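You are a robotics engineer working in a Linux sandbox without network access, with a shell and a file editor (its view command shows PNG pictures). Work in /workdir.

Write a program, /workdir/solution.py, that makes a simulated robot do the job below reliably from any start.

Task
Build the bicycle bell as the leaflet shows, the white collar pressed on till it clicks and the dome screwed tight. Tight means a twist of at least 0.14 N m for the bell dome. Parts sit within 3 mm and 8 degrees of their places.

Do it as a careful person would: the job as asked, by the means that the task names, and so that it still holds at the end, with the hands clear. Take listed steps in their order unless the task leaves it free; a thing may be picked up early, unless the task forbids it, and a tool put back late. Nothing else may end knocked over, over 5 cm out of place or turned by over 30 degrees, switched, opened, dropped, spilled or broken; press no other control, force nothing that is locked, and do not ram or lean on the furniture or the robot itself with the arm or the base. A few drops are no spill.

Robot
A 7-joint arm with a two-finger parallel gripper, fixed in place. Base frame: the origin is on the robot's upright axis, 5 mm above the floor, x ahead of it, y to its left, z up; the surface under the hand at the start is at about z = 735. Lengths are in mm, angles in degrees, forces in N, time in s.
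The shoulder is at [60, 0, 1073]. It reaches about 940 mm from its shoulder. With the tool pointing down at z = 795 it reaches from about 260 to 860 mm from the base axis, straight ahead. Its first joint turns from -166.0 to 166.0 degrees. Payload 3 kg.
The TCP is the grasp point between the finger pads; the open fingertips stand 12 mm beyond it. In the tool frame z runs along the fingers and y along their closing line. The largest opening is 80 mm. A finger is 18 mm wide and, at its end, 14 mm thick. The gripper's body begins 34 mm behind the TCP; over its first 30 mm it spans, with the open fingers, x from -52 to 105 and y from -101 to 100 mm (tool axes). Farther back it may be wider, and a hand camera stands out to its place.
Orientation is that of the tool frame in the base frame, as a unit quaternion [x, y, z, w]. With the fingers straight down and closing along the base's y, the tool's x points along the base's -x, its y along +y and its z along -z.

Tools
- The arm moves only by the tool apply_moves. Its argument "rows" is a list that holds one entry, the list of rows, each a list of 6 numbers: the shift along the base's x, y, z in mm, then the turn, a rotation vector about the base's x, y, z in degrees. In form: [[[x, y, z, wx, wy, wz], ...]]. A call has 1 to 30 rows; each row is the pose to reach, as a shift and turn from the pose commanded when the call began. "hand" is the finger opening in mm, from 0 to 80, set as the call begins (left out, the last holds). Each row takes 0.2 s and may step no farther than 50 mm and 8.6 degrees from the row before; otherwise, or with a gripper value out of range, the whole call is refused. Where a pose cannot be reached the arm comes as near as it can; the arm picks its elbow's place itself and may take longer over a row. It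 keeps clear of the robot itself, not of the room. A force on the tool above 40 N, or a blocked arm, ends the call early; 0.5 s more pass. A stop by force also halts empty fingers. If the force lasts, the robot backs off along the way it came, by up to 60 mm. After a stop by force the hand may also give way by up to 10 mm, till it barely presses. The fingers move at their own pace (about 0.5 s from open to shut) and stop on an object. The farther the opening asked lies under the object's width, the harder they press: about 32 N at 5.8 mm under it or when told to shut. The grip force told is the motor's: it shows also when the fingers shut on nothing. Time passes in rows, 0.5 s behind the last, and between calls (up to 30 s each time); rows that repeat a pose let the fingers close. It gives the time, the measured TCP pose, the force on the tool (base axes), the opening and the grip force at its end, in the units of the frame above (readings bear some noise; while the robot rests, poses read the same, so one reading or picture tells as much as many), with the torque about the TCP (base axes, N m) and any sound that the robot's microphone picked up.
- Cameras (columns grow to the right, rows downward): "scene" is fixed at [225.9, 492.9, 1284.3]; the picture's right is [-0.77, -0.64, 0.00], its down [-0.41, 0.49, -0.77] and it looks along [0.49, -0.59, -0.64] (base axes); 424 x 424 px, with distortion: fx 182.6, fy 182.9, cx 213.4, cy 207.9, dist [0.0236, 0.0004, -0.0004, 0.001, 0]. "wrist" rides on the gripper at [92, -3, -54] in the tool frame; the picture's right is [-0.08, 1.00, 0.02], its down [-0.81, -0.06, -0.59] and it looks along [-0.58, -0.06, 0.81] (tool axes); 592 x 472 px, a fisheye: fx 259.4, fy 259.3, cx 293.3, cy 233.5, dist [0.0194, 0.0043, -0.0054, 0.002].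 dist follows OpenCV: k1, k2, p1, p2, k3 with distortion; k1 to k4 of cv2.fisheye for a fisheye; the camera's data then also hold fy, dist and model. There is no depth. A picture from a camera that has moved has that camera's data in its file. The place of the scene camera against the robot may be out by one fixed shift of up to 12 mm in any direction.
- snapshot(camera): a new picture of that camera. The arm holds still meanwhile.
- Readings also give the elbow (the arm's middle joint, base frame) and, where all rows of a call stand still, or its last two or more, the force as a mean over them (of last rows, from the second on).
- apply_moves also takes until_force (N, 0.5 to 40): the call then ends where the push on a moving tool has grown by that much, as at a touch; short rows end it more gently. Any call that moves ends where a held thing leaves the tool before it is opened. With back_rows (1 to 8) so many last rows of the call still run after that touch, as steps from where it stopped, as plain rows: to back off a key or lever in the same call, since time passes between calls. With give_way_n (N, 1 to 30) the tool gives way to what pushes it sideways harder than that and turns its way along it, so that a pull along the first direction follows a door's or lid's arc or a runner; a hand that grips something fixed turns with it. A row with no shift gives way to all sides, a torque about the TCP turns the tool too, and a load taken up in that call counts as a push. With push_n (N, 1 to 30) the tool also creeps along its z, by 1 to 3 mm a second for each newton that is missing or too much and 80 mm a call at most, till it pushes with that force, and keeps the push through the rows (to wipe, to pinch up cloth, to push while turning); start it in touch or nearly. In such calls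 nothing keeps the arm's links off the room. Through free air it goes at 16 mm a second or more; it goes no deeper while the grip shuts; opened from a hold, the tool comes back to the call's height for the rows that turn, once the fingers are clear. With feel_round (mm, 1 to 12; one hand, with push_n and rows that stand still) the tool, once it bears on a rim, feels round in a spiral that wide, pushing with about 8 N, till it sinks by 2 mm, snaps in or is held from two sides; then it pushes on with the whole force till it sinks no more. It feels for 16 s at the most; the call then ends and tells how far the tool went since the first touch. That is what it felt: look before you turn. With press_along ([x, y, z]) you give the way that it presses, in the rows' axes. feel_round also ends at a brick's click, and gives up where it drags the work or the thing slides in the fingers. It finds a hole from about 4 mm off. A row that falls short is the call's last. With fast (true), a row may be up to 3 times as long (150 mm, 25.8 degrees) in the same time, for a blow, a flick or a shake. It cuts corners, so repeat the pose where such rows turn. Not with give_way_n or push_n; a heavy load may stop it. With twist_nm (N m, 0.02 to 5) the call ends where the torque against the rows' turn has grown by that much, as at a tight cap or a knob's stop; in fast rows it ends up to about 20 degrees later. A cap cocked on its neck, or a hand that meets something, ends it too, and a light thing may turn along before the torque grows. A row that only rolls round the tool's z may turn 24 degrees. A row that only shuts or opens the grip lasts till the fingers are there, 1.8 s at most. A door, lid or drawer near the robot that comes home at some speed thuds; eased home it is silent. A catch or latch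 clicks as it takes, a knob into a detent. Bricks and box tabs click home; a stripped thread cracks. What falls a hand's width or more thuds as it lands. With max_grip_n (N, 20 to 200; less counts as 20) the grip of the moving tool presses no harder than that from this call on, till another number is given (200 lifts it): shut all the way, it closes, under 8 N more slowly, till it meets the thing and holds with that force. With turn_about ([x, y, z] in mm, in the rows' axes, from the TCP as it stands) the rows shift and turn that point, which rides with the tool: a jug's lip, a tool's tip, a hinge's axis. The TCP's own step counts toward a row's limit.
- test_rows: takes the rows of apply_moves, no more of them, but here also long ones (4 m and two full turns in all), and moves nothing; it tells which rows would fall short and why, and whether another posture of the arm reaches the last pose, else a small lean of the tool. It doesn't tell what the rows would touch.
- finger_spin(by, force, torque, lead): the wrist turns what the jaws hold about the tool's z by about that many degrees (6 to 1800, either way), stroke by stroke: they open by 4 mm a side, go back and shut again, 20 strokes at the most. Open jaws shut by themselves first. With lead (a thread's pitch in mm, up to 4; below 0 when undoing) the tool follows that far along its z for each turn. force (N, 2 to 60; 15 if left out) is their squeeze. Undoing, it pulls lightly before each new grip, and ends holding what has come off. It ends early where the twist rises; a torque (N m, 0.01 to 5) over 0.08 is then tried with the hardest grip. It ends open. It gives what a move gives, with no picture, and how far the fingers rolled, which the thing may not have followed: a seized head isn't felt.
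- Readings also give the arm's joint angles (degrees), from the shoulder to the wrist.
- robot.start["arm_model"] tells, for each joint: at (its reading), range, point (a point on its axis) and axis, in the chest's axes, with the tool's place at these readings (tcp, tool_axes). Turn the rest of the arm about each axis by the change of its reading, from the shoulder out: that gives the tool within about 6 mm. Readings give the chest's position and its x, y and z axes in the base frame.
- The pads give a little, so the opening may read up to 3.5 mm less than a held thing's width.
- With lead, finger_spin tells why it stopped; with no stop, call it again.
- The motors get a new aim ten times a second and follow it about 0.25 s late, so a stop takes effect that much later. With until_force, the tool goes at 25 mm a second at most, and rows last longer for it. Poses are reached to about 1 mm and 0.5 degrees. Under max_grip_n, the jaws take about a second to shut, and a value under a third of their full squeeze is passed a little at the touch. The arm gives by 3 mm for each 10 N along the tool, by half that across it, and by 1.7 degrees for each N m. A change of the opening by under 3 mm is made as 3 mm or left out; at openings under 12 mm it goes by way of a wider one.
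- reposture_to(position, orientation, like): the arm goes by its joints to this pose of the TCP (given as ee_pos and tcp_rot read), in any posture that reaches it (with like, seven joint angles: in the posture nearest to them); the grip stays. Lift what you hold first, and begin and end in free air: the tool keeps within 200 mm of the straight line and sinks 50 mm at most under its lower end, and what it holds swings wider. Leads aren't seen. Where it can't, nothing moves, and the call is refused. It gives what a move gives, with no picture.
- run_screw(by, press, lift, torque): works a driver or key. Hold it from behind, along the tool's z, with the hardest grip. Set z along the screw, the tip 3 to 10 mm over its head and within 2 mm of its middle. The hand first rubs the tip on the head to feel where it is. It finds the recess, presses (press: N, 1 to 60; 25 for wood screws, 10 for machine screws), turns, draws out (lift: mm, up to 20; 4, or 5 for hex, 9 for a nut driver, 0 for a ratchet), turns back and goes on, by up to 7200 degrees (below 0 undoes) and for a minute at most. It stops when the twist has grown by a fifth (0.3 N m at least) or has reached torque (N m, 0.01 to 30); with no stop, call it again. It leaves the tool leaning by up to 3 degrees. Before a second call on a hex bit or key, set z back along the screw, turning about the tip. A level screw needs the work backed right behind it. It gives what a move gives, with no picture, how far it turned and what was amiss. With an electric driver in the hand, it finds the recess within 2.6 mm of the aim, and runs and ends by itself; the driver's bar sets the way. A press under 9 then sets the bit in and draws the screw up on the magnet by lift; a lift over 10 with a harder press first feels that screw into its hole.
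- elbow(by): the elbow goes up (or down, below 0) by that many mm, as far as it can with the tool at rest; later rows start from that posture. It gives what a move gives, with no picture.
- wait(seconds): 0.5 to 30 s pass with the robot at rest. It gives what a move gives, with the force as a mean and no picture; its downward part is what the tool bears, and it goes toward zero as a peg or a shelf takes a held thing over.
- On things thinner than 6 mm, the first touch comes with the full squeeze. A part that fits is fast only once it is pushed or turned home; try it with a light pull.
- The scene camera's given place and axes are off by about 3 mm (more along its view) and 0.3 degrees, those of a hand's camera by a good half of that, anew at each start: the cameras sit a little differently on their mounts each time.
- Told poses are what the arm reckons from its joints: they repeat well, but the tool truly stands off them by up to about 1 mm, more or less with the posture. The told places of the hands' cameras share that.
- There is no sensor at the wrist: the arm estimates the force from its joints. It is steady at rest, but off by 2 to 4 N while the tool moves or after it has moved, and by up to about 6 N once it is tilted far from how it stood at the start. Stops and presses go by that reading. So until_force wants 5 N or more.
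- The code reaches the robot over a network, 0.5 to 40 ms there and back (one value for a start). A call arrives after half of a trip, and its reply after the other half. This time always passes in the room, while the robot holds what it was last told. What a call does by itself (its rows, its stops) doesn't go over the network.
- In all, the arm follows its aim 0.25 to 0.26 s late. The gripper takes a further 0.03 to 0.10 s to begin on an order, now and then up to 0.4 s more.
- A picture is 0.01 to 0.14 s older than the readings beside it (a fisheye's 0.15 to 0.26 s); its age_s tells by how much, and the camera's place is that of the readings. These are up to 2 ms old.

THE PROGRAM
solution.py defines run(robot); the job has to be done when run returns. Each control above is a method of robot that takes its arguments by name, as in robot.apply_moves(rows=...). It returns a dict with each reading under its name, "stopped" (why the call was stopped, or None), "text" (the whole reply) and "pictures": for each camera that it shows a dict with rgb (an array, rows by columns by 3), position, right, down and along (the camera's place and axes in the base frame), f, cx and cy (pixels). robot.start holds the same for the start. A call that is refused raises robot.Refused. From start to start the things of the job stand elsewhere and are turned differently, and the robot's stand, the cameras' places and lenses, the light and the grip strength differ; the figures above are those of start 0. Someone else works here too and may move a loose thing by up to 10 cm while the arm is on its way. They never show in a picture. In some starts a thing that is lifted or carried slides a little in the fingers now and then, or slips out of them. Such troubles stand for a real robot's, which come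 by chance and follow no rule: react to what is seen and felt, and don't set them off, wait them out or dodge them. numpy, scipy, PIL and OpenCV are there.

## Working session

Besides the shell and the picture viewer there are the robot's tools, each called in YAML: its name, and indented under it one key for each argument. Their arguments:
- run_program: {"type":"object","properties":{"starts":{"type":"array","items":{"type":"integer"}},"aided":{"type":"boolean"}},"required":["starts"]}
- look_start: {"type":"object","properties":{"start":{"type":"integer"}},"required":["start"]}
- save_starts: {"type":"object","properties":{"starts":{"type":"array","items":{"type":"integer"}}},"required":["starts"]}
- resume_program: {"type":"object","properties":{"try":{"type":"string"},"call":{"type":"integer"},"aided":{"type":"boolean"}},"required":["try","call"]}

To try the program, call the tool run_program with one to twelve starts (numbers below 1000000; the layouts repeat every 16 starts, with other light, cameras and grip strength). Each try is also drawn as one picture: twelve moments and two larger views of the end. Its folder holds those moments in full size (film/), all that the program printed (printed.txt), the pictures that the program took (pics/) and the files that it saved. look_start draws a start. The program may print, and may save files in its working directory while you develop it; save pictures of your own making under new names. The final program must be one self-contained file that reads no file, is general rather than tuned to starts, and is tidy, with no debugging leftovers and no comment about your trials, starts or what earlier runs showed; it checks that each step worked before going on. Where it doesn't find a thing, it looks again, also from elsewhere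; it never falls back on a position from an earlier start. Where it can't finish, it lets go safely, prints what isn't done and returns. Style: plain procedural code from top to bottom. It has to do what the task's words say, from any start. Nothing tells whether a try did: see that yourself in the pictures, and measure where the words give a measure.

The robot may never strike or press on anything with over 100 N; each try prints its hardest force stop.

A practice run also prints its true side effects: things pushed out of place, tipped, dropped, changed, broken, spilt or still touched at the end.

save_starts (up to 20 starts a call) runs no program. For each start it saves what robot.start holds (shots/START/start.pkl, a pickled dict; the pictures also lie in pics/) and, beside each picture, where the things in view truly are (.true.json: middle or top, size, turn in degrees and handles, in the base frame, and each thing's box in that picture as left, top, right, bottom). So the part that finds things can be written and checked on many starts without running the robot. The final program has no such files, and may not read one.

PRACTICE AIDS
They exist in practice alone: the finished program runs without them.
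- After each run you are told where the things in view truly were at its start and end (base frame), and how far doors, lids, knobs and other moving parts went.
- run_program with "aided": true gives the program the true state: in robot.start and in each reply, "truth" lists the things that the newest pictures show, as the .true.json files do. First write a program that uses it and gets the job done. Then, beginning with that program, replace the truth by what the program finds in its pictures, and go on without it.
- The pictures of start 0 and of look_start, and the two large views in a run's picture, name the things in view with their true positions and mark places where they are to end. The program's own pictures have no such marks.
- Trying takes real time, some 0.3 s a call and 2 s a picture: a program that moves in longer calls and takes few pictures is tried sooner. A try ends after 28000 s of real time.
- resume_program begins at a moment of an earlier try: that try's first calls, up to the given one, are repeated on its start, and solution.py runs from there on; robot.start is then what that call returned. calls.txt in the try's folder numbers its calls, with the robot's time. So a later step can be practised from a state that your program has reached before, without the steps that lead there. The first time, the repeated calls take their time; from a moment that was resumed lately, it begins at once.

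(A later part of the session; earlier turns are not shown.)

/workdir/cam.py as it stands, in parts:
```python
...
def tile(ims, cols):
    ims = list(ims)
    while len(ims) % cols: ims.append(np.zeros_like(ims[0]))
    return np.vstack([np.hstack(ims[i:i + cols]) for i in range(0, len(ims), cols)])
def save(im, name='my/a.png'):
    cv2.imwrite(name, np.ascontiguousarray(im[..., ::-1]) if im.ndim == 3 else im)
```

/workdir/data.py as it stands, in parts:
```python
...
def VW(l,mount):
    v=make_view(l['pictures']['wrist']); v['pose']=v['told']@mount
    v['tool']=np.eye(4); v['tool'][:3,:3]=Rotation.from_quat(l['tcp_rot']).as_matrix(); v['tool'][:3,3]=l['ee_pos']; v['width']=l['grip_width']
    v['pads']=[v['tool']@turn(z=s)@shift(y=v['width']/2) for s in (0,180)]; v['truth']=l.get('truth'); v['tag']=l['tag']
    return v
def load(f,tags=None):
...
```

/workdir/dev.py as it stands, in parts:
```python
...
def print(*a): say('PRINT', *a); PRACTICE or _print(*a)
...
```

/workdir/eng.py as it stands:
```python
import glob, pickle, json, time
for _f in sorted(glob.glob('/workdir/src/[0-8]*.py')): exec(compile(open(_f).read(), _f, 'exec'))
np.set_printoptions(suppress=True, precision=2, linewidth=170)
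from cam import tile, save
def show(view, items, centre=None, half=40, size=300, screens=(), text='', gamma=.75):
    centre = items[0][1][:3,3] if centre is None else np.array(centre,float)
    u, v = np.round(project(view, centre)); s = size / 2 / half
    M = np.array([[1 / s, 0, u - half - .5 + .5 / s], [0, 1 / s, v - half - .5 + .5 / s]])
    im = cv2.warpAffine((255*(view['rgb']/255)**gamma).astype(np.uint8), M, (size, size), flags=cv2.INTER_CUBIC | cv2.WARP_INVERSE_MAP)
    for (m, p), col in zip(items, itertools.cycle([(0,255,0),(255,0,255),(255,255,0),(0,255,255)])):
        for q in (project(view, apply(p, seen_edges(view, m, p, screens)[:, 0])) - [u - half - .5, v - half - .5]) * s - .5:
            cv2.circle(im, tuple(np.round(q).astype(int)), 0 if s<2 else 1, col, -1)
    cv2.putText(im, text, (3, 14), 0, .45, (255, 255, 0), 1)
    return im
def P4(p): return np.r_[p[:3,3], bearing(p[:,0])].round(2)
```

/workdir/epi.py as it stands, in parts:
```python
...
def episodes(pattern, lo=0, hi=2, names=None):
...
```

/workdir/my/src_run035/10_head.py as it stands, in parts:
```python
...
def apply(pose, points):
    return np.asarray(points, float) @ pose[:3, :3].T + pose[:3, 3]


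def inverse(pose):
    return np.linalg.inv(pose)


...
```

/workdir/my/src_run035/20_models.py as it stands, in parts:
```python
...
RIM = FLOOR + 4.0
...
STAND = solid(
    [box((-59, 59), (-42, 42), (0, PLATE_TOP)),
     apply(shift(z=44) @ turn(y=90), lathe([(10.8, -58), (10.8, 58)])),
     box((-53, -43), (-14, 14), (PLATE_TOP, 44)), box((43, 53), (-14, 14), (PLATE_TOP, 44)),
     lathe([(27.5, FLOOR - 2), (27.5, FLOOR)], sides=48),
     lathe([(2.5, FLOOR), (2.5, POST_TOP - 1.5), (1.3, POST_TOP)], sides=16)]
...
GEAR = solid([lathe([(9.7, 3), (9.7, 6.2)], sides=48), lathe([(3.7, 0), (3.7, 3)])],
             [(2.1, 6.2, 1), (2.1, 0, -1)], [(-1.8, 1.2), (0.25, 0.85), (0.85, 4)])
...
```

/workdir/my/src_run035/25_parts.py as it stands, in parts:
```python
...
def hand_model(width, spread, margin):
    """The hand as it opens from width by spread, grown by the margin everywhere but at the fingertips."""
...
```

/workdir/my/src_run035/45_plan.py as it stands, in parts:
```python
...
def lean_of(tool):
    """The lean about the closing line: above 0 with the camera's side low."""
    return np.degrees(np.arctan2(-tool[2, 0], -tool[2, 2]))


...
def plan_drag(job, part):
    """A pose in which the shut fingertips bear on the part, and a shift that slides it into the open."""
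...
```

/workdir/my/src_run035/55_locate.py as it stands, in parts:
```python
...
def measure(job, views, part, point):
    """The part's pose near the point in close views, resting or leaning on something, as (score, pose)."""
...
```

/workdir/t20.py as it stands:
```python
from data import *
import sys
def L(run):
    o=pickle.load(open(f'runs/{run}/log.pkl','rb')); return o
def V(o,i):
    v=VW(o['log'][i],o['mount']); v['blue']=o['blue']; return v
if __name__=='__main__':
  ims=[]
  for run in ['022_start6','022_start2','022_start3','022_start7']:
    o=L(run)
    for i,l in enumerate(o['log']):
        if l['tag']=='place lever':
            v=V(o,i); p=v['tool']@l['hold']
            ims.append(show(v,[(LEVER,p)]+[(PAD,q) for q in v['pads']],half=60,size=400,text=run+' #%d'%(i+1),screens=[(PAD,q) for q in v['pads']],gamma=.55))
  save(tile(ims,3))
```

```bash
cd /workdir && grep -v "stand 0" runs/036_start67/log.txt | sed -n '7,62p' | cut -c1-190
```

```text
  79.4  pregrasp 0.56 [ 0.5 -0.5  0. ]
  86.2  grip 8.4 [-3.7, 0.0, 14.2, 179.7, 179.7]
  92.9  hold 0.35 0.52 [-3.5, 0.0, 14.2, -178.3, 178.2] ('[-14.5, 1.3, 76.6] head 61 lean -0', 2.8000000000000003)
 115.5 seat lever 0.48 [-0.02 -5.1 ] #14 [([-16.5, -0.8, 66.3], -5, 0)]
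 132.4 squared lever
 145.6 seat lever 0.48 [-0.48  0.12] #16 [([-16.5, -0.8, 66.3], -1, 0)]
 170.3 inspect gear 0.89 [-105.1, 50.0, 9.1, 83.4, 0.0] #18 [([-104.2, 50.6, 10.3], -2, 0)]
 170.3  plan_pick [-105.1, 50.1, 23.0] head 113 lean 7 ((0, 4.6, 1, 19.5, 2.8), 28.5) 
 179.2  pregrasp 0.86 [0. 0. 0.]
 189.5  grip 17.1 [1.3, -0.0, 13.3, -150.0, 173.1]
 195.8  hold 0.70 0.70 [1.3, -0.0, 13.3, -150.0, 173.1] ('[-0.0, 24.3, 75.7] head 89 lean 7', 4.0)
 205.5 STOPPED stopped in row 1: the force on the tool passed its limit at 40 N (the  place gear at [0.7, 25.0, 79.9]
 206.2 PRINT gear: stopped in row 1: the force on the tool passed its limit at 40 N (the readings are from after the stop); the commanded pose is now the measured one
 218.3 seat gear 0.81 [-0.75  0.  ] #22 [([0.6, 25.5, 63.3], -27, 0)]
 232.6 inspect striker arm 0.56 [-168.3, 49.4, 9.1, -122.4, 0.0] #24 [([-166.7, 49.8, 15.3], -121, 0)]
 232.6  plan_pick [-168.3, 49.4, 25.8] head 148 lean 14 ((0, 9, 0, 43, 4.5), 52) 
 240.7  pregrasp 0.59 [0.5 0.5 0. ]
 268.9  grip 42.3 [4.0, 0.0, 16.6, 90.2, 165.8]
 275.9  hold 0.63 0.63 [4.0, 0.0, 16.6, 90.2, 165.8] ('[-0.0, 10.4, 79.4] head 91 lean 14', 0.6000000000000001)
 315.9 seat striker arm 0.60 [-0.85  0.36] #28 [([1.0, 11.3, 68.3], -180, 0)]
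 333.0 inspect left ring 0.72 [163.9, -53.8, 10.1, 83.4, 0.0] #30 [([108.2, -53.4, 10.3], 174, 0), ([164.6, -53.9, 10.3], -177, 0)]
 333.0  plan_pick [163.9, -53.8, 20.1] head -157 lean 0 ((0, 2, 1, 13, 4), 22) 
 344.1  pregrasp 0.46 [ 0.5 -1.   0. ]
 353.5  grip 11.5 [0.0, -0.0, 10.0, -60.3, 179.7]
 356.3 TESTDROP place left ring [46.5, -12.0, 116.6]
 359.7 PRINT left ring: it left the fingers
 370.1 seat left ring 0.28 [ -4.5  -27.99] #33 [([108.2, -53.4, 10.3], 174, 0), ([48.8, -10.3, 20.3], 168, 0)]
 388.2 squared left ring
 404.3 seat left ring 0.16 [inf inf] #35 [([108.2, -53.4, 10.3], 174, 0), ([48.8, -10.3, 20.3], 168, 0)]
 418.3 seat striker arm 0.59 [-0.31  0.12] #37 [([0.8, 10.3, 68.3], -180, 0)]
 437.0 inspect left ring 0.07 [-13.2, 21.3, 68.9, -155.1, 90.0] #40 [([108.2, -53.4, 10.3], 174, 0), ([48.8, -10.3, 20.3], 168, 0)]
 448.8  sightings left ring [[49, -12, 20], [14, -6, 69], [-8, -13, 69]]
 470.4 inspect left ring 0.57 [48.4, -10.1, 19.5, 83.4, 0.0] #44 [([108.2, -53.4, 10.3], 174, 0), ([48.8, -10.3, 20.3], 168, 0)]
 470.4  plan_pick [48.7, -15.3, 32.9] head -87 lean -45 ((0, 2, 1, 13, 4), 17) 
 486.8 STOPPED stopped in row 5: the force on the tool passed its limit at 43 N (the  go_over left ring at [48.4, -16.0, 68.7]
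 488.2 PRINT left ring: stopped in row 5: the force on the tool passed its limit at 43 N (the readings are from after the stop); the commanded pose is now the measured one
 504.4 seat left ring 0.11 [inf inf] #46 [([108.2, -53.4, 10.3], 174, 0), ([48.8, -10.3, 20.3], 168, 0)]
 518.2 seat striker arm 0.60 [-1.09  0.66] #48 [([0.8, 10.3, 68.3], -180, 0)]
 539.5 inspect left ring 0.58 [48.3, -10.1, 19.5, 83.4, 0.0] #51 [([108.2, -53.4, 10.3], 174, 0), ([48.8, -10.3, 20.3], 168, 0)]
 539.5  plan_pick [48.6, -15.3, 32.9] head -87 lean -45 ((0, 2, 1, 13, 4), 17) 
 556.5 STOPPED stopped in row 5: the force on the tool passed its limit at 40 N (the  go_over left ring at [48.0, -16.2, 69.3]
 558.0 PRINT left ring: stopped in row 5: the force on the tool passed its limit at 40 N (the readings are from after the stop); the commanded pose is now the measured one
 574.2 seat left ring 0.12 [inf inf] #53 [([108.2, -53.4, 10.3], 174, 0), ([48.8, -10.3, 20.3], 168, 0)]
 588.5 seat striker arm 0.60 [1.24 0.11] #55 [([0.8, 10.3, 68.3], -180, 0)]
 610.4 inspect left ring 0.62 [48.4, -10.0, 19.5, 83.4, 0.0] #58 [([108.2, -53.4, 10.3], 174, 0), ([48.8, -10.3, 20.3], 168, 0)]
 610.4  plan_pick [48.7, -15.1, 32.9] head -87 lean -45 ((0, 2, 1, 13, 4), 17) 
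 630.9  pregrasp 0.59 [-0.5 -0.5  0. ]
 653.9  lower left 2.1 [0.4, 1.7, -1.5] pick left ring
 656.0  grip 12.0 [-7.4, 0.0, 14.8, 13.8, 135.0]
 657.1 PRINT left ring: it has to be put down and taken another way
 657.1  plan_set_down [-95.0, -97.0, 17.2] head -180 lean -45 [-89.8, -97.0, 1.4, -9.8, 0.4]
 688.2 seat left ring 0.07 [inf inf] #61 [([108.2, -53.4, 10.3], 174, 0), ([-90.1, -97.0, 0.3], 77, 0)]
 702.3 seat striker arm 0.57 [ 0.58 -1.98] #63 [([-1.0, 11.5, 68.3], -180, 0)]
 727.0 inspect left ring 0.76 [-90.4, -96.7, 0.0, 83.4, 0.0] #66 [([108.2, -53.4, 10.3], 174, 0), ([-90.1, -97.0, 0.3], 77, 0)]
 727.0  plan_pick [-90.4, -96.7, 12.8] head -167 lean 0 ((0, 2, 1, 13, 4), 22) 
 744.5  pregrasp 0.32 [0. 0. 0.]
```

```bash
cd /workdir && grep -E "gear" runs/036_start68/log.txt | head -9 | cut -c1-190; grep -E "collar" runs/036_start76/log.txt | head -5 | cut -c1-190; cat mv.py
```

```text
 211.4 inspect gear 0.86 [-103.6, 50.1, 9.1, 92.5, 0.0] #22 [([-103.7, 49.9, 11.9], -10, 0)]
 233.5 TESTDROP place gear [-19.7, 29.1, 116.9]
 236.6 PRINT gear: it left the fingers
 247.4 seat gear 0.07 [inf inf] #25 [([-18.8, 32.6, 22.9], 117, 180)]
 252.1  sightings gear [[-376, 1, -2], [320, -40, -2], [-276, 160, -2]]
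 268.0 inspect gear 0.09 [-383.3, 2.2, -2.3, 154.4, 90.0] #29 
 306.8 inspect gear 0.04 [320.7, -29.4, -2.3, 12.8, 90.0] #32 
 306.8 inspect gear 0.00 [-272.7, 162.8, -2.6, 92.5, 0.0] #32 
 340.2 inspect gear 0.08 [-104.2, 47.0, 9.1, 92.5, 0.0] #35 
1296.6 inspect collar 0.93 [99.7, 50.5, 10.1, 56.7, 0.0] #116 [([99.4, 50.1, 13.7], 90, 0)]
1318.4 TESTDROP place collar [14.5, 16.3, 116.1]
1321.8 PRINT collar: it left the fingers
1332.0 seat collar 0.09 [inf inf] #119 
1336.7  sightings collar [[-176, 56, 6], [-18, 15, 62], [-15, -93, 0]]
import pickle,sys,numpy as np
np.set_printoptions(suppress=True,precision=1,linewidth=200)
o=pickle.load(open(sys.argv[1]+'/log.pkl','rb'))
B=np.linalg.inv(o['board'])
for c,t,row,p,f,tq,g in o['moves']:
    if float(sys.argv[2])<=c<=float(sys.argv[3]): print(round(c,1),t,np.array(row),(B@[*p,1])[:3],f,tq,g)
```

```bash
cd /workdir && python3 mv.py runs/036_start67 195 209; python3 mv.py runs/036_start67 470 490;  python3 mv.py runs/036_start67 618 657; grep -h -E "FORCE|STOPPED" runs/029*/log.txt runs/03[3456]*/log.txt | grep -v "left the tool" | cut -c1-150; ls runs/036_start67/film
```

```text
198.3 place gear [ -0.6  -1.1 -32.7   0.3  -0.2  -1.1] [ 0.9 24.1 85.1] [-1.4, 0.0, -0.7] [0.05, -0.11, 0.02] 17.1
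199.6 place gear [ 0.3  0.3 -0.2 -0.1 -0.  -0.1] [ 0.9 24.1 85.1] [-1.6, 0.7, -1.6] [-0.03, -0.13, -0.02] 17.1
200.9 place gear [ 0.3  0.3 -0.2 -0.1 -0.   0.2] [ 0.7 24.5 84.9] [-0.8, 4.3, -1.2] [-0.43, -0.09, -0.12] 17.1
201.8 place gear [-0.  -0.  -1.1  0.   0.   0. ] [ 0.4 24.9 83.3] [-0.9, 3.5, -0.7] [-0.34, -0.1, -0.08] 17.1
202.8 place gear [-0.  -0.  -1.1  0.   0.   0. ] [ 0.6 24.6 82.5] [-1.3, 2.3, -0.5] [-0.24, -0.13, -0.07] 17.1
203.7 place gear [-0.  -0.  -1.1  0.   0.   0. ] [ 0.7 24.6 81.4] [-1.4, 2.9, -2.0] [-0.29, -0.17, -0.06] 17.1
204.6 place gear [-0.  -0.  -1.1  0.   0.   0. ] [ 0.6 24.8 80.3] [-0.6, 3.2, -0.7] [-0.32, -0.11, -0.06] 17.1
205.5 place gear [-0.  -0.  -0.6  0.   0.   0. ] [ 0.6 24.6 79.2] [1.3, 2.7, -0.1] [-0.26, 0.12, -0.02] 17.1
206.2 place gear [0. 0. 0. 0. 0. 0.] [ 0.7 25.  79.9] [0.4, 1.1, -1.4] [-0.23, -0.03, 0.0] 21.3
207.5 seat_error gear [ 0.   0.  37.3  0.   0.   0. ] [  0.5  24.2 117. ] [-0.5, -0.4, -0.2] [-0.2, -0.07, -0.06] 21.3
480.2 go_over left ring [ 0.   0.  64.9  0.   0.   0. ] [ 60.7 -21.4 116.9] [-0.1, 1.2, -1.8] [-0.16, 0.0, -0.09] 59.9
481.7 go_over left ring [ 0.   0.   0.   0.   0.  20.3] [ 60.6 -20.7 116.8] [0.5, 1.6, -0.3] [-0.33, 0.11, -0.09] 17.1
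486.8 go_over left ring [  4.1  12.4   0.9 -37.3 -36.5 104.4] [ 48.9 -15.  117.5] [0.1, 2.7, -1.7] [-0.47, -0.4, -0.03] 17.1
488.2 go_over left ring [ -0.2   0.1 -66.    0.3  -0.    0.3] [ 48.4 -16.   68.7] [-1.5, 0.8, 0.7] [-0.36, -0.22, 0.03] 16.8
489.9 seat_error left ring [ 0.   0.  49.1  0.   0.   0. ] [ 47.8 -15.9 118. ] [-0.9, 0.4, -1.5] [-0.31, -0.49, 0.15] 17.1
621.7 go_over left ring [ 0.   0.  65.2  0.   0.   0. ] [ 59.7 -19.5 117.2] [0.9, 2.7, -0.8] [-0.38, 0.09, -0.08] 60.5
623.0 go_over left ring [ 0.   0.   0.   0.   0.  20.6] [ 60.  -19.9 116.6] [0.0, 1.8, -1.8] [-0.23, 0.04, -0.07] 16.8
627.9 go_over left ring [  3.4  11.7   1.1 -37.3 -36.8 103.9] [ 49.2 -15.1 117.8] [0.6, 3.2, -0.2] [-0.5, -0.19, -0.18] 16.8
629.4 go_over left ring [ -0.1   0.4 -66.3   0.2   0.1   0.3] [ 48.6 -14.6  51.1] [-0.2, 2.5, -1.3] [-0.19, -0.43, -0.1] 16.8
632.5 pick left ring [-0.4 -0.2  0.  -0.1 -0.3  0.4] [ 48.6 -14.8  51.4] [-1.6, 1.6, -0.4] [-0.15, -0.53, -0.08] 16.8
633.8 pick left ring [-0.2 -0.2  0.   0.1  0.1 -0.1] [ 48.6 -14.8  51.3] [-1.8, 1.5, -0.4] [-0.15, -0.55, -0.07] 16.8
635.1 pick left ring [-0.2 -0.2  0.1  0.1  0.1 -0.1] [ 48.8 -16.1  51.5] [0.0, 1.7, -0.5] [-0.16, -0.41, -0.05] 16.8
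636.4 pick left ring [ 0.7  0.2 -0.1  0.1  0.1 -0.1] [ 48.9 -14.9  51.2] [1.2, 1.3, -0.3] [-0.23, -0.27, 0.01] 16.8
637.3 pick left ring [-0.  -0.  -1.1  0.   0.   0. ] [ 49.  -15.2  50.4] [0.0, 1.3, 0.3] [-0.26, -0.35, 0.03] 16.8
638.2 pick left ring [-0.  -0.  -1.1  0.   0.   0. ] [ 48.8 -15.6  49.1] [-1.0, 2.0, -0.7] [-0.31, -0.48, -0.04] 16.8
639.1 pick left ring [-0.  -0.  -1.1  0.   0.   0. ] [ 49.3 -16.1  48. ] [-0.8, 3.0, -1.3] [-0.4, -0.49, -0.1] 16.8
640.1 pick left ring [-0.  -0.  -1.1  0.   0.   0. ] [ 48.9 -15.9  47.2] [-1.5, 1.6, 0.7] [-0.4, -0.28, -0.08] 17.1
641.0 pick left ring [-0.  -0.  -1.1  0.   0.   0. ] [ 49.  -16.2  46.6] [-4.3, 0.1, 1.3] [-0.32, -0.31, -0.02] 16.8
641.9 pick left ring [-0.  -0.  -1.1  0.   0.   0. ] [ 49.  -16.1  45.3] [-3.2, 0.3, -0.5] [-0.29, -0.3, 0.01] 16.8
642.8 pick left ring [-0.  -0.  -1.1  0.   0.   0. ] [ 49.  -15.7  43.5] [-3.0, 0.6, -1.9] [-0.29, -0.4, -0.03] 16.8
643.7 pick left ring [-0.  -0.  -1.1  0.   0.   0. ] [ 48.9 -15.6  42.4] [-3.3, 0.9, -0.7] [-0.32, -0.34, -0.06] 16.8
644.6 pick left ring [-0.  -0.  -1.1  0.   0.   0. ] [ 49.1 -15.7  41.4] [-0.7, 1.0, -0.1] [-0.24, -0.43, 0.03] 16.8
645.5 pick left ring [-0.  -0.  -1.1  0.   0.   0. ] [ 49.1 -15.6  40.6] [-1.9, 1.0, -0.4] [-0.22, -0.49, 0.04] 16.8
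646.4 pick left ring [-0.  -0.  -1.1  0.   0.   0. ] [ 49.  -15.7  39.3] [-0.1, 1.3, -0.5] [-0.21, -0.39, 0.03] 16.8
647.3 pick left ring [-0.  -0.  -1.1  0.   0.   0. ] [ 49.1 -15.9  38.4] [-0.1, 2.1, -1.3] [-0.27, -0.45, 0.0] 16.8
648.2 pick left ring [-0.  -0.  -1.1  0.   0.   0. ] [ 49.  -15.6  37.5] [1.3, 2.3, -1.1] [-0.27, -0.37, -0.01] 16.8
649.2 pick left ring [-0.  -0.  -1.1  0.   0.   0. ] [ 49.2 -15.7  36.3] [0.2, 2.8, -1.1] [-0.29, -0.47, -0.07] 16.8
650.1 pick left ring [-0.  -0.  -1.1  0.   0.   0. ] [ 49.2 -15.7  35.3] [-1.0, 1.6, -1.6] [-0.19, -0.58, -0.02] 16.8
651.0 pick left ring [-0.  -0.  -1.1  0.   0.   0. ] [ 49.2 -15.6  35.1] [0.3, 1.5, 0.5] [-0.22, -0.52, -0.02] 16.8
651.9 pick left ring [-0.  -0.  -1.1  0.   0.   0. ] [ 49.2 -15.7  35. ] [0.0, 1.4, 2.4] [-0.25, -0.53, -0.04] 16.8
652.8 pick left ring [-0.  -0.  -1.1  0.   0.   0. ] [ 49.1 -15.7  35. ] [-0.5, 1.1, 4.5] [-0.27, -0.55, -0.03] 16.8
653.9 pick left ring [0.  0.  3.1 0.  0.  0. ] [ 49.2 -15.8  35.1] [0.4, 1.7, -1.5] [-0.21, -0.52, -0.02] 16.8
656.0 pick left ring [0. 0. 0. 0. 0. 0.] [ 50.3 -15.1  35.2] [-0.8, -0.9, -1.2] [-0.21, -0.58, -0.07] 12.0
 667.7 FORCE [-8.3, -7.5, 5.7] place dome [0.2, 11.2, 90.9]
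 669.5 FORCE [-7.3, -8.7, 5.6] place dome [0.1, 11.3, 90.9]
 205.5 STOPPED stopped in row 1: the force on the tool passed its limit at 40 N (the  place gear at [0.7, 25.0, 79.9]
 486.8 STOPPED stopped in row 5: the force on the tool passed its limit at 43 N (the  go_over left ring at [48.4, -16.0, 68.7]
 556.5 STOPPED stopped in row 5: the force on the tool passed its limit at 40 N (the  go_over left ring at [48.0, -16.2, 69.3]
00_0s.png
01_64s.png
02_114s.png
03_186s.png
04_286s.png
05_449s.png
06_634s.png
07_835s.png
08_1028s.png
09_1266s.png
10_1557s.png
11_1875s.png
```

```bash
cd /workdir && cat > t57.py <<'EOF'
from t20 import *
import re
for d in sorted(glob.glob('runs/029_*')+glob.glob('runs/03[03456]_*')):
    o=L(d[5:]); s=open(d+'/log.txt').read(); B=o['board'][2,3]; M=o['moves']
    P=[m for m in M if m[1].startswith('press') and m[2][2]==-1]
    f0=P[0][4][2] if P else 0; c=next((m[3][2]-B for m in P if m[4][2]-f0>6),np.nan)
    out=''
    for name in ('gear','lever'):
        i=[k for k,m in enumerate(M) if m[1]=='place '+name and not any(m[2]) and m[6]>M[k-1][6]+2]
        l=[l for l in o['log'] if l['tag']=='place '+name]
        if not i: continue
        v=VW(l[-1],o['mount']); lean=lean_of(v['tool']); tip=M[i[-1]-1][3][2]-B+apply(v['tool'],hand_model(17,0,0)['corners'])[:,2].min()-v['tool'][2,3]
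        out+=' %s lean %3.0f clear %.1f corrected %.1f dz %.1f'%(name,lean,tip-RIM,tip-RIM-(c-92.6),M[i[-1]][3][2]-M[i[-1]-1][3][2])
    print(d[5:].ljust(12),'%.1f'%c,out,re.findall(r'lower left (\S+) .* place (gear|lever)',s))
EOF
OMP_NUM_THREADS=1 python3 t57.py | sort -k9 -n | cut -c1-170 | head -40
```

```text
035_start55  93.0  gear lean   0 clear 0.2 corrected -0.3 dz 0.0 lever lean  -0 clear 0.8 corrected 0.4 dz 0.0 []
034_start49  92.8  gear lean   0 clear 0.1 corrected -0.1 dz 0.1 lever lean   0 clear 1.4 corrected 1.2 dz 0.0 []
033_start36  nan  gear lean  -0 clear 0.6 corrected nan dz 0.0 lever lean  -0 clear -0.1 corrected nan dz 0.9 []
033_start37  nan  gear lean  -0 clear 1.6 corrected nan dz 0.0 lever lean  -0 clear 0.1 corrected nan dz -0.4 []
034_start54  92.7  gear lean   0 clear 0.0 corrected -0.0 dz 0.1 lever lean  -0 clear 0.5 corrected 0.4 dz 0.9 []
036_start68  nan  lever lean   0 clear -0.6 corrected nan dz 0.6 []
036_start73  nan  gear lean   0 clear 0.3 corrected nan dz 0.0 lever lean   0 clear -0.1 corrected nan dz 0.2 []
036_start76  nan  gear lean   0 clear 0.5 corrected nan dz 0.3 lever lean   0 clear 0.5 corrected nan dz 0.0 []
033_start40  92.9  gear lean  -0 clear 0.4 corrected 0.1 dz 0.0 lever lean   0 clear 1.3 corrected 1.0 dz 0.0 []
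033_start42  93.0  gear lean  -0 clear 0.4 corrected 0.1 dz 0.0 lever lean   0 clear 0.6 corrected 0.2 dz 0.0 []
033_start35  92.9  gear lean   7 clear 0.6 corrected 0.2 dz 0.0 lever lean  -0 clear 0.8 corrected 0.5 dz 0.0 []
034_start52  92.9  gear lean   0 clear 0.5 corrected 0.2 dz 0.0 lever lean  -0 clear 0.8 corrected 0.5 dz 0.0 []
034_start53  92.7  gear lean   0 clear 0.3 corrected 0.2 dz 0.1 lever lean  -0 clear 1.3 corrected 1.3 dz 0.0 []
035_start48  92.9  gear lean   0 clear 0.5 corrected 0.3 dz 0.0 lever lean  -0 clear 0.4 corrected 0.1 dz 0.0 []
035_start58  92.8  gear lean   0 clear 0.5 corrected 0.3 dz 0.1 lever lean  -0 clear 1.3 corrected 1.1 dz -0.3 []
035_start65  92.8  gear lean   0 clear 0.5 corrected 0.3 dz 0.0 lever lean   0 clear 1.2 corrected 1.0 dz 0.0 []
034_start48  93.4  gear lean   0 clear 1.3 corrected 0.5 dz 0.0 lever lean   0 clear 0.8 corrected 0.1 dz 0.0 []
036_start77  93.0  gear lean   0 clear 0.9 corrected 0.5 dz 0.0 lever lean   0 clear 0.8 corrected 0.4 dz 0.0 []
029_start28  93.0  gear lean  -0 clear 1.0 corrected 0.6 dz 0.9 lever lean  -0 clear 1.1 corrected 0.7 dz 0.0 []
034_start47  92.8  gear lean   0 clear 0.9 corrected 0.6 dz 0.0 lever lean   0 clear 0.8 corrected 0.6 dz 0.0 []
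029_start30  92.5  gear lean  -0 clear 0.7 corrected 0.7 dz 0.0 lever lean  -0 clear 0.6 corrected 0.7 dz 0.0 []
030_start21  92.4  gear lean  -0 clear 0.6 corrected 0.7 dz -0.7 lever lean   0 clear 1.3 corrected 1.5 dz 0.0 []
034_start46  93.0  gear lean   0 clear 1.1 corrected 0.7 dz 0.3 lever lean  -0 clear 0.3 corrected -0.1 dz 0.0 []
035_start63  93.0  gear lean  -0 clear 1.1 corrected 0.7 dz 0.0 lever lean   7 clear 0.1 corrected -0.3 dz 0.1 []
035_start64  92.5  gear lean  -0 clear 0.6 corrected 0.7 dz 0.0 lever lean  -0 clear 0.6 corrected 0.7 dz -0.3 []
035_start37  92.5  gear lean   0 clear 0.8 corrected 0.8 dz 0.0 lever lean   0 clear 0.1 corrected 0.2 dz 0.5 []
029_start23  92.4  gear lean  -0 clear 0.6 corrected 0.9 dz 0.0 lever lean  -0 clear -0.0 corrected 0.2 dz 0.0 []
033_start34  93.0  gear lean   7 clear 1.4 corrected 0.9 dz 0.0 lever lean   0 clear 0.4 corrected -0.0 dz 0.1 []
033_start41  92.7  gear lean  -0 clear 1.0 corrected 0.9 dz 0.0 lever lean   0 clear 1.4 corrected 1.3 dz 0.0 []
033_start44  93.3  gear lean  -0 clear 1.5 corrected 0.9 dz 0.0 lever lean   0 clear 1.2 corrected 0.5 dz 0.0 []
035_start57  92.2  gear lean   0 clear 0.5 corrected 0.9 dz 0.0 lever lean  -0 clear 0.6 corrected 1.0 dz 0.0 []
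035_start60  92.4  gear lean   0 clear 0.7 corrected 0.9 dz -0.1 lever lean  -0 clear 0.7 corrected 0.9 dz -0.6 []
035_start62  92.4  gear lean   0 clear 0.7 corrected 0.9 dz 0.1 lever lean   0 clear 1.0 corrected 1.2 dz -0.8 []
029_start19  92.6  gear lean   7 clear 1.0 corrected 1.0 dz 0.0 lever lean   0 clear 0.9 corrected 0.9 dz 0.0 []
030_start24  92.6  gear lean  -0 clear 1.0 corrected 1.0 dz 0.0 lever lean   0 clear 1.0 corrected 1.1 dz 0.0 []
034_start51  92.8  gear lean  -0 clear 1.2 corrected 1.0 dz 0.1 lever lean   0 clear 0.8 corrected 0.6 dz 0.0 []
035_start61  92.6  gear lean  -0 clear 1.0 corrected 1.0 dz 0.0 lever lean   0 clear 0.9 corrected 0.9 dz -0.1 []
029_start18  92.9  gear lean   7 clear 1.4 corrected 1.1 dz 0.0 lever lean   0 clear 0.6 corrected 0.3 dz 0.0 []
036_start70  92.9  gear lean   0 clear 1.4 corrected 1.1 dz 0.0 lever lean  -0 clear 0.7 corrected 0.4 dz 0.1 []
033_start33  92.7  gear lean   0 clear 1.3 corrected 1.2 dz -0.1 lever lean   0 clear 0.3 corrected 0.2 dz 0.0 []
```

```bash
cd /workdir && OMP_NUM_THREADS=1 python3 t57.py | grep -E "start6[67]|lean +-?(7|14)" | cut -c1-150; python3 mv.py runs/036_start67 0 2000 | grep press | tail -14; cat > t58.py <<'EOF'
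from t20 import *
o=L('036_start67'); ims=[]
for i in (14,15,19,20,21):
    v=V(o,i); l=o['log'][i]; ims.append(show(v,[(STAND,l['stand'])],centre=apply(l['stand'],(0,0,66)),half=70,size=400,text=l['tag']))
    print([ (t['name'],t['centre'],t['yaw']) for t in l['truth'] if 'stand' in t['name'] or 'lever' in t['name']])
save(tile(ims,3))
EOF
python3 t58.py
```

```text
029_start18  92.9  gear lean   7 clear 1.4 corrected 1.1 dz 0.0 lever lean   0 clear 0.6 corrected 0.3 dz 0.0 []
029_start19  92.6  gear lean   7 clear 1.0 corrected 1.0 dz 0.0 lever lean   0 clear 0.9 corrected 0.9 dz 0.0 []
033_start34  93.0  gear lean   7 clear 1.4 corrected 0.9 dz 0.0 lever lean   0 clear 0.4 corrected -0.0 dz 0.1 []
033_start35  92.9  gear lean   7 clear 0.6 corrected 0.2 dz 0.0 lever lean  -0 clear 0.8 corrected 0.5 dz 0.0 []
034_start50  92.7  gear lean   7 clear 1.4 corrected 1.4 dz 0.0 lever lean   0 clear 0.6 corrected 0.6 dz 0.0 []
035_start63  93.0  gear lean  -0 clear 1.1 corrected 0.7 dz 0.0 lever lean   7 clear 0.1 corrected -0.3 dz 0.1 []
036_start66  92.1  gear lean  -0 clear 0.8 corrected 1.2 dz -0.3 lever lean  -0 clear 0.4 corrected 0.9 dz 0.0 []
036_start67  91.3  gear lean   7 clear 0.4 corrected 1.7 dz 0.7 lever lean  -0 clear 0.6 corrected 1.9 dz 0.0 []
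1405.3 press collar [ 0.  0. -1.  0.  0.  0.] [-2.5 12.4 93.8] [-1.2, 2.0, -1.6] [-0.26, -0.04, 0.16] 8.4
1406.2 press collar [ 0.  0. -1.  0.  0.  0.] [-2.4 12.4 92.7] [-1.0, 0.6, -1.0] [-0.12, -0.06, 0.15] 8.4
1407.1 press collar [ 0.  0. -1.  0.  0.  0.] [-2.4 12.5 92.7] [-1.0, 0.6, 0.9] [-0.13, -0.06, 0.15] 8.4
1408.0 press collar [ 0.  0. -1.  0.  0.  0.] [-2.5 12.6 92.6] [-1.3, 0.3, 2.8] [-0.12, -0.05, 0.15] 8.4
1408.9 press collar [ 0.  0. -1.  0.  0.  0.] [-2.6 12.6 92.6] [-2.6, -0.3, 4.7] [-0.15, -0.05, 0.16] 8.4
1409.8 press collar [ 0.  0. -1.  0.  0.  0.] [-2.6 12.6 92.5] [-3.3, -0.9, 6.6] [-0.14, -0.02, 0.16] 8.4
1410.7 press collar [ 0.  0. -1.  0.  0.  0.] [-2.7 12.6 92.5] [-4.1, -1.5, 8.4] [-0.15, -0.02, 0.16] 8.4
1411.6 press collar [ 0.  0. -1.  0.  0.  0.] [-2.8 12.7 92.5] [-4.7, -2.0, 10.2] [-0.16, 0.0, 0.15] 8.4
1412.5 press collar [ 0.  0. -1.  0.  0.  0.] [-2.8 12.7 92.4] [-3.4, -0.2, 11.1] [-0.14, -0.02, 0.15] 8.4
1413.5 press collar [ 0.  0. -1.  0.  0.  0.] [-2.8 12.7 92.4] [-4.1, -0.6, 13.0] [-0.15, -0.01, 0.15] 8.4
1414.4 press collar [ 0.  0. -1.  0.  0.  0.] [-2.8 12.7 92.3] [-4.9, -1.2, 14.6] [-0.15, 0.0, 0.15] 8.4
1415.3 press collar [ 0.  0. -1.  0.  0.  0.] [-2.8 12.8 92.3] [-5.6, -1.7, 16.4] [-0.17, 0.01, 0.16] 8.4
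1416.2 press collar [ 0.  0. -1.  0.  0.  0.] [-2.8 12.6 91.6] [-5.7, -2.3, 17.0] [-0.17, 0.07, 0.17] 8.4
1417.3 press collar [ 0.  0. 25.  0.  0.  0.] [ -2.5  12.4 106.6] [-0.6, 0.8, -2.6] [-0.2, 0.02, -0.03] 8.4
[('thumb lever', [632.0, 412.0, 821.0], -84.0), ('bell stand', [645.0, 396.0, 797.0], -83.0)]
[('thumb lever', [632.0, 412.0, 821.0], -84.0), ('bell stand', [645.0, 396.0, 797.0], -83.0)]
[('thumb lever', [632.0, 412.0, 821.0], -84.0), ('bell stand', [645.0, 396.0, 797.0], -83.0)]
[('thumb lever', [632.0, 412.0, 821.0], -84.0), ('bell stand', [645.0, 396.0, 797.0], -83.0)]
[('thumb lever', [632.0, 412.0, 821.0], -84.0), ('bell stand', [645.0, 396.0, 797.0], -83.0)]
```

View /workdir/my/a.png

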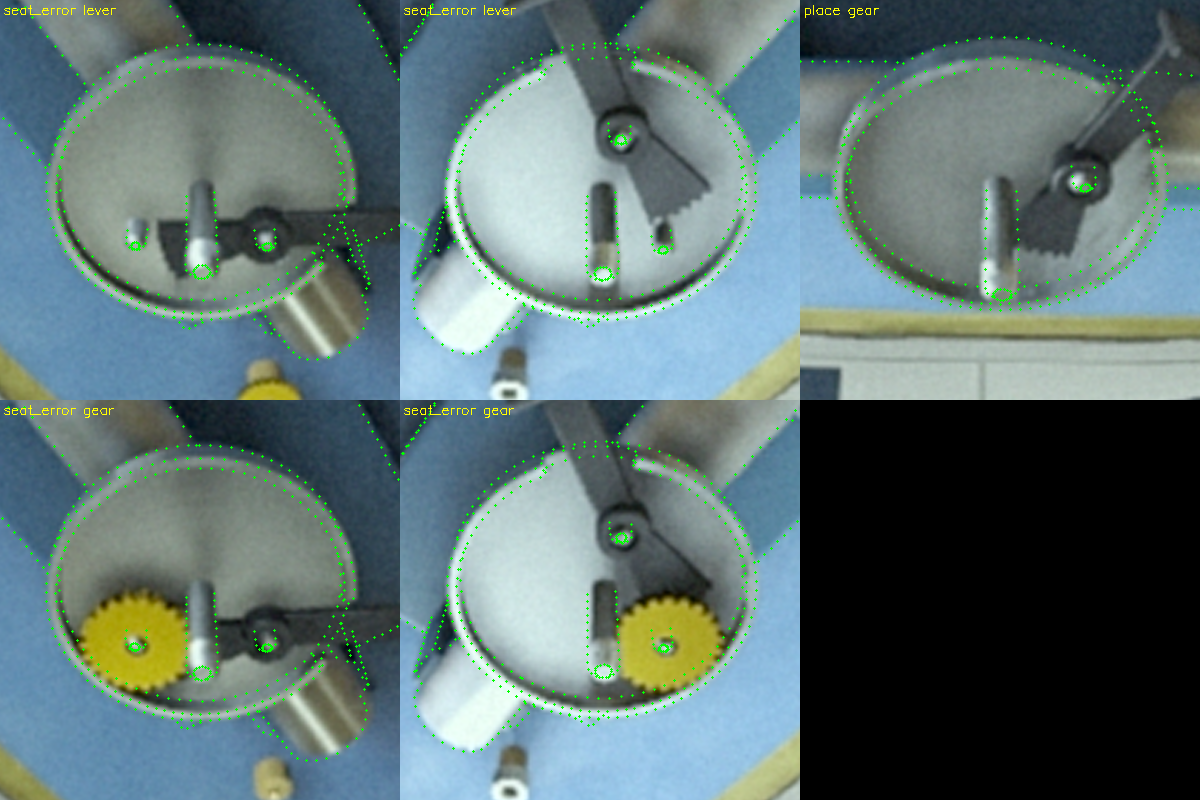

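```bash
cd /workdir && cat > t58.py <<'EOF'
from t20 import *
o=L('036_start67'); ims=[]
for i,l in enumerate(o['log']):
    if l['tag']=='go_over left ring' and l['clock']>600 and l['clock']<700:
        v=V(o,i); print({k:l[k] for k in l if 'joint' in k or k=='elbow'}); ims.append(cv2.resize(v['rgb'].astype(np.uint8),(640,510)))
ims.append(cv2.resize(cv2.imread('runs/036_start67/film/06_634s.png')[60:315,60:380,::-1],(640,510)))
save(tile(ims,2))
s=pickle.load(open(glob.glob('shots/*/start.pkl')[0],'rb')); print([j['range'] for j in s['arm_model']['joints']] if 'joints' in s['arm_model'] else s['arm_model'])
EOF
python3 t58.py
```

```text
{'joint angles': [32.7, 38.9, -3.6, 106.3, -121.5, 14.4, -41.3], 'elbow': [284.1, 136.9, 1267.2]}
{'at': [61.51, -4.5, 1.83, 118.18, 0.12, 66.31, 63.29], 'range': [[-164.0, 164.0], [-99.0, 99.0], [-164.0, 164.0], [6.0, 174.0], [-164.0, 164.0], [-33.0, 179.0], [-209.0, 119.0]], 'point': [[60.0, 0.0, 0.0], [60.0, 0.0, 0.0], [48.2, -21.8, 315.0], [85.1, 51.7, 321.5], [258.0, 395.5, 242.8], [258.0, 395.5, 242.8], [297.6, 474.1, 135.8]], 'axis': [[0.0, 0.0, 1.0], [-0.8789, 0.4771, 0.0], [-0.0374, -0.0689, 0.9969], [-0.8936, 0.4489, -0.0025], [0.412, 0.8179, -0.4017], [-0.8932, 0.4496, -0.0005], [0.0005, -0.0001, -1.0]], 'slides': [False, False, False, False, False, False, False], 'tcp': [297.7, 474.1, 35.8], 'tool_axes': [[-1.0, 0.0002, -0.0005], [0.0002, 1.0, -0.0001], [0.0005, -0.0001, -1.0]]}
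```

View /workdir/my/a.png

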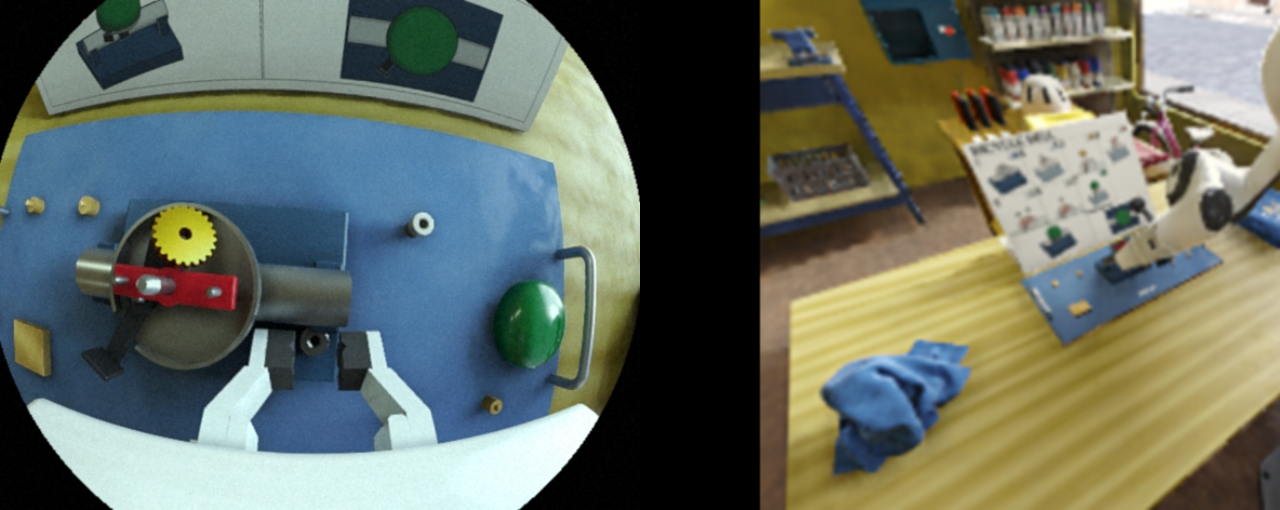

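```bash
cd /workdir && grep -E "gear" runs/036_start68/log.txt | sed -n '10,20p' | cut -c1-190; cat > t59.py <<'EOF'
from epi import *
import eng
for tag,job,p,views,pt,sc,T in episodes('036_start68',.4,2,['gear']):
    if T[0]['tilt']>90: break
s,p.pose=measure(job,views,p,pt); print(tag,s,(inverse(job.stand)@p.pose)[:3,3])
_c=eng.collides; import collections
N=collections.Counter()
def cc(m,pose,others):
    r=_c(m,pose,others)
    N[(m is GEAR,r and next(i for i,o in enumerate(others) if _c(m,pose,[o]))+1)]+=1; return r
eng.collides=cc
try: print(plan_drag(job,p))
except Mishap as e: print(e)
print(N)
save(tile([show(v,[(GEAR,p.pose)],half=90,size=400) for v in views],3))
EOF
OMP_NUM_THREADS=1 python3 t59.py
```

```text
 356.6  sightings gear [[-19, 33, 26], [-166, -64, 18]]
 387.8 inspect gear 0.75 [-19.1, 32.5, 25.7, 92.5, 180.0] #39 [([-18.8, 32.6, 22.9], 117, 180)]
 387.8 PRINT gear: it lies where the hand can't get at it
 432.8 seat gear 0.07 [inf inf] #41 [([-18.8, 32.6, 22.9], 117, 180)]
 456.2 inspect gear 0.82 [-19.6, 32.3, 25.7, 92.5, 180.0] #44 [([-18.8, 32.6, 22.9], 117, 180)]
 456.2 PRINT gear: it lies where the hand can't get at it
 495.9 seat gear 0.08 [inf inf] #46 [([-18.8, 32.6, 22.9], 117, 180)]
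 519.4 inspect gear 0.84 [-19.4, 32.0, 25.7, 92.5, 180.0] #49 [([-18.8, 32.6, 22.9], 117, 180)]
 519.4 PRINT gear: it lies where the hand can't get at it
 561.5 seat gear 0.07 [inf inf] #51 [([-18.8, 32.6, 22.9], 117, 180)]
 585.1 inspect gear 0.84 [-19.4, 32.0, 25.7, 92.5, 180.0] #54 [([-18.8, 32.6, 22.9], 117, 180)]
036_start68#39 0.7586283879554646 [-19.85  22.46  25.7 ]
it lies where the hand can't get at it
Counter({(False, False): 12225, (False, 1): 9217, (False, 4): 1492, (True, False): 780, (True, 1): 17, (False, 6): 1})
```

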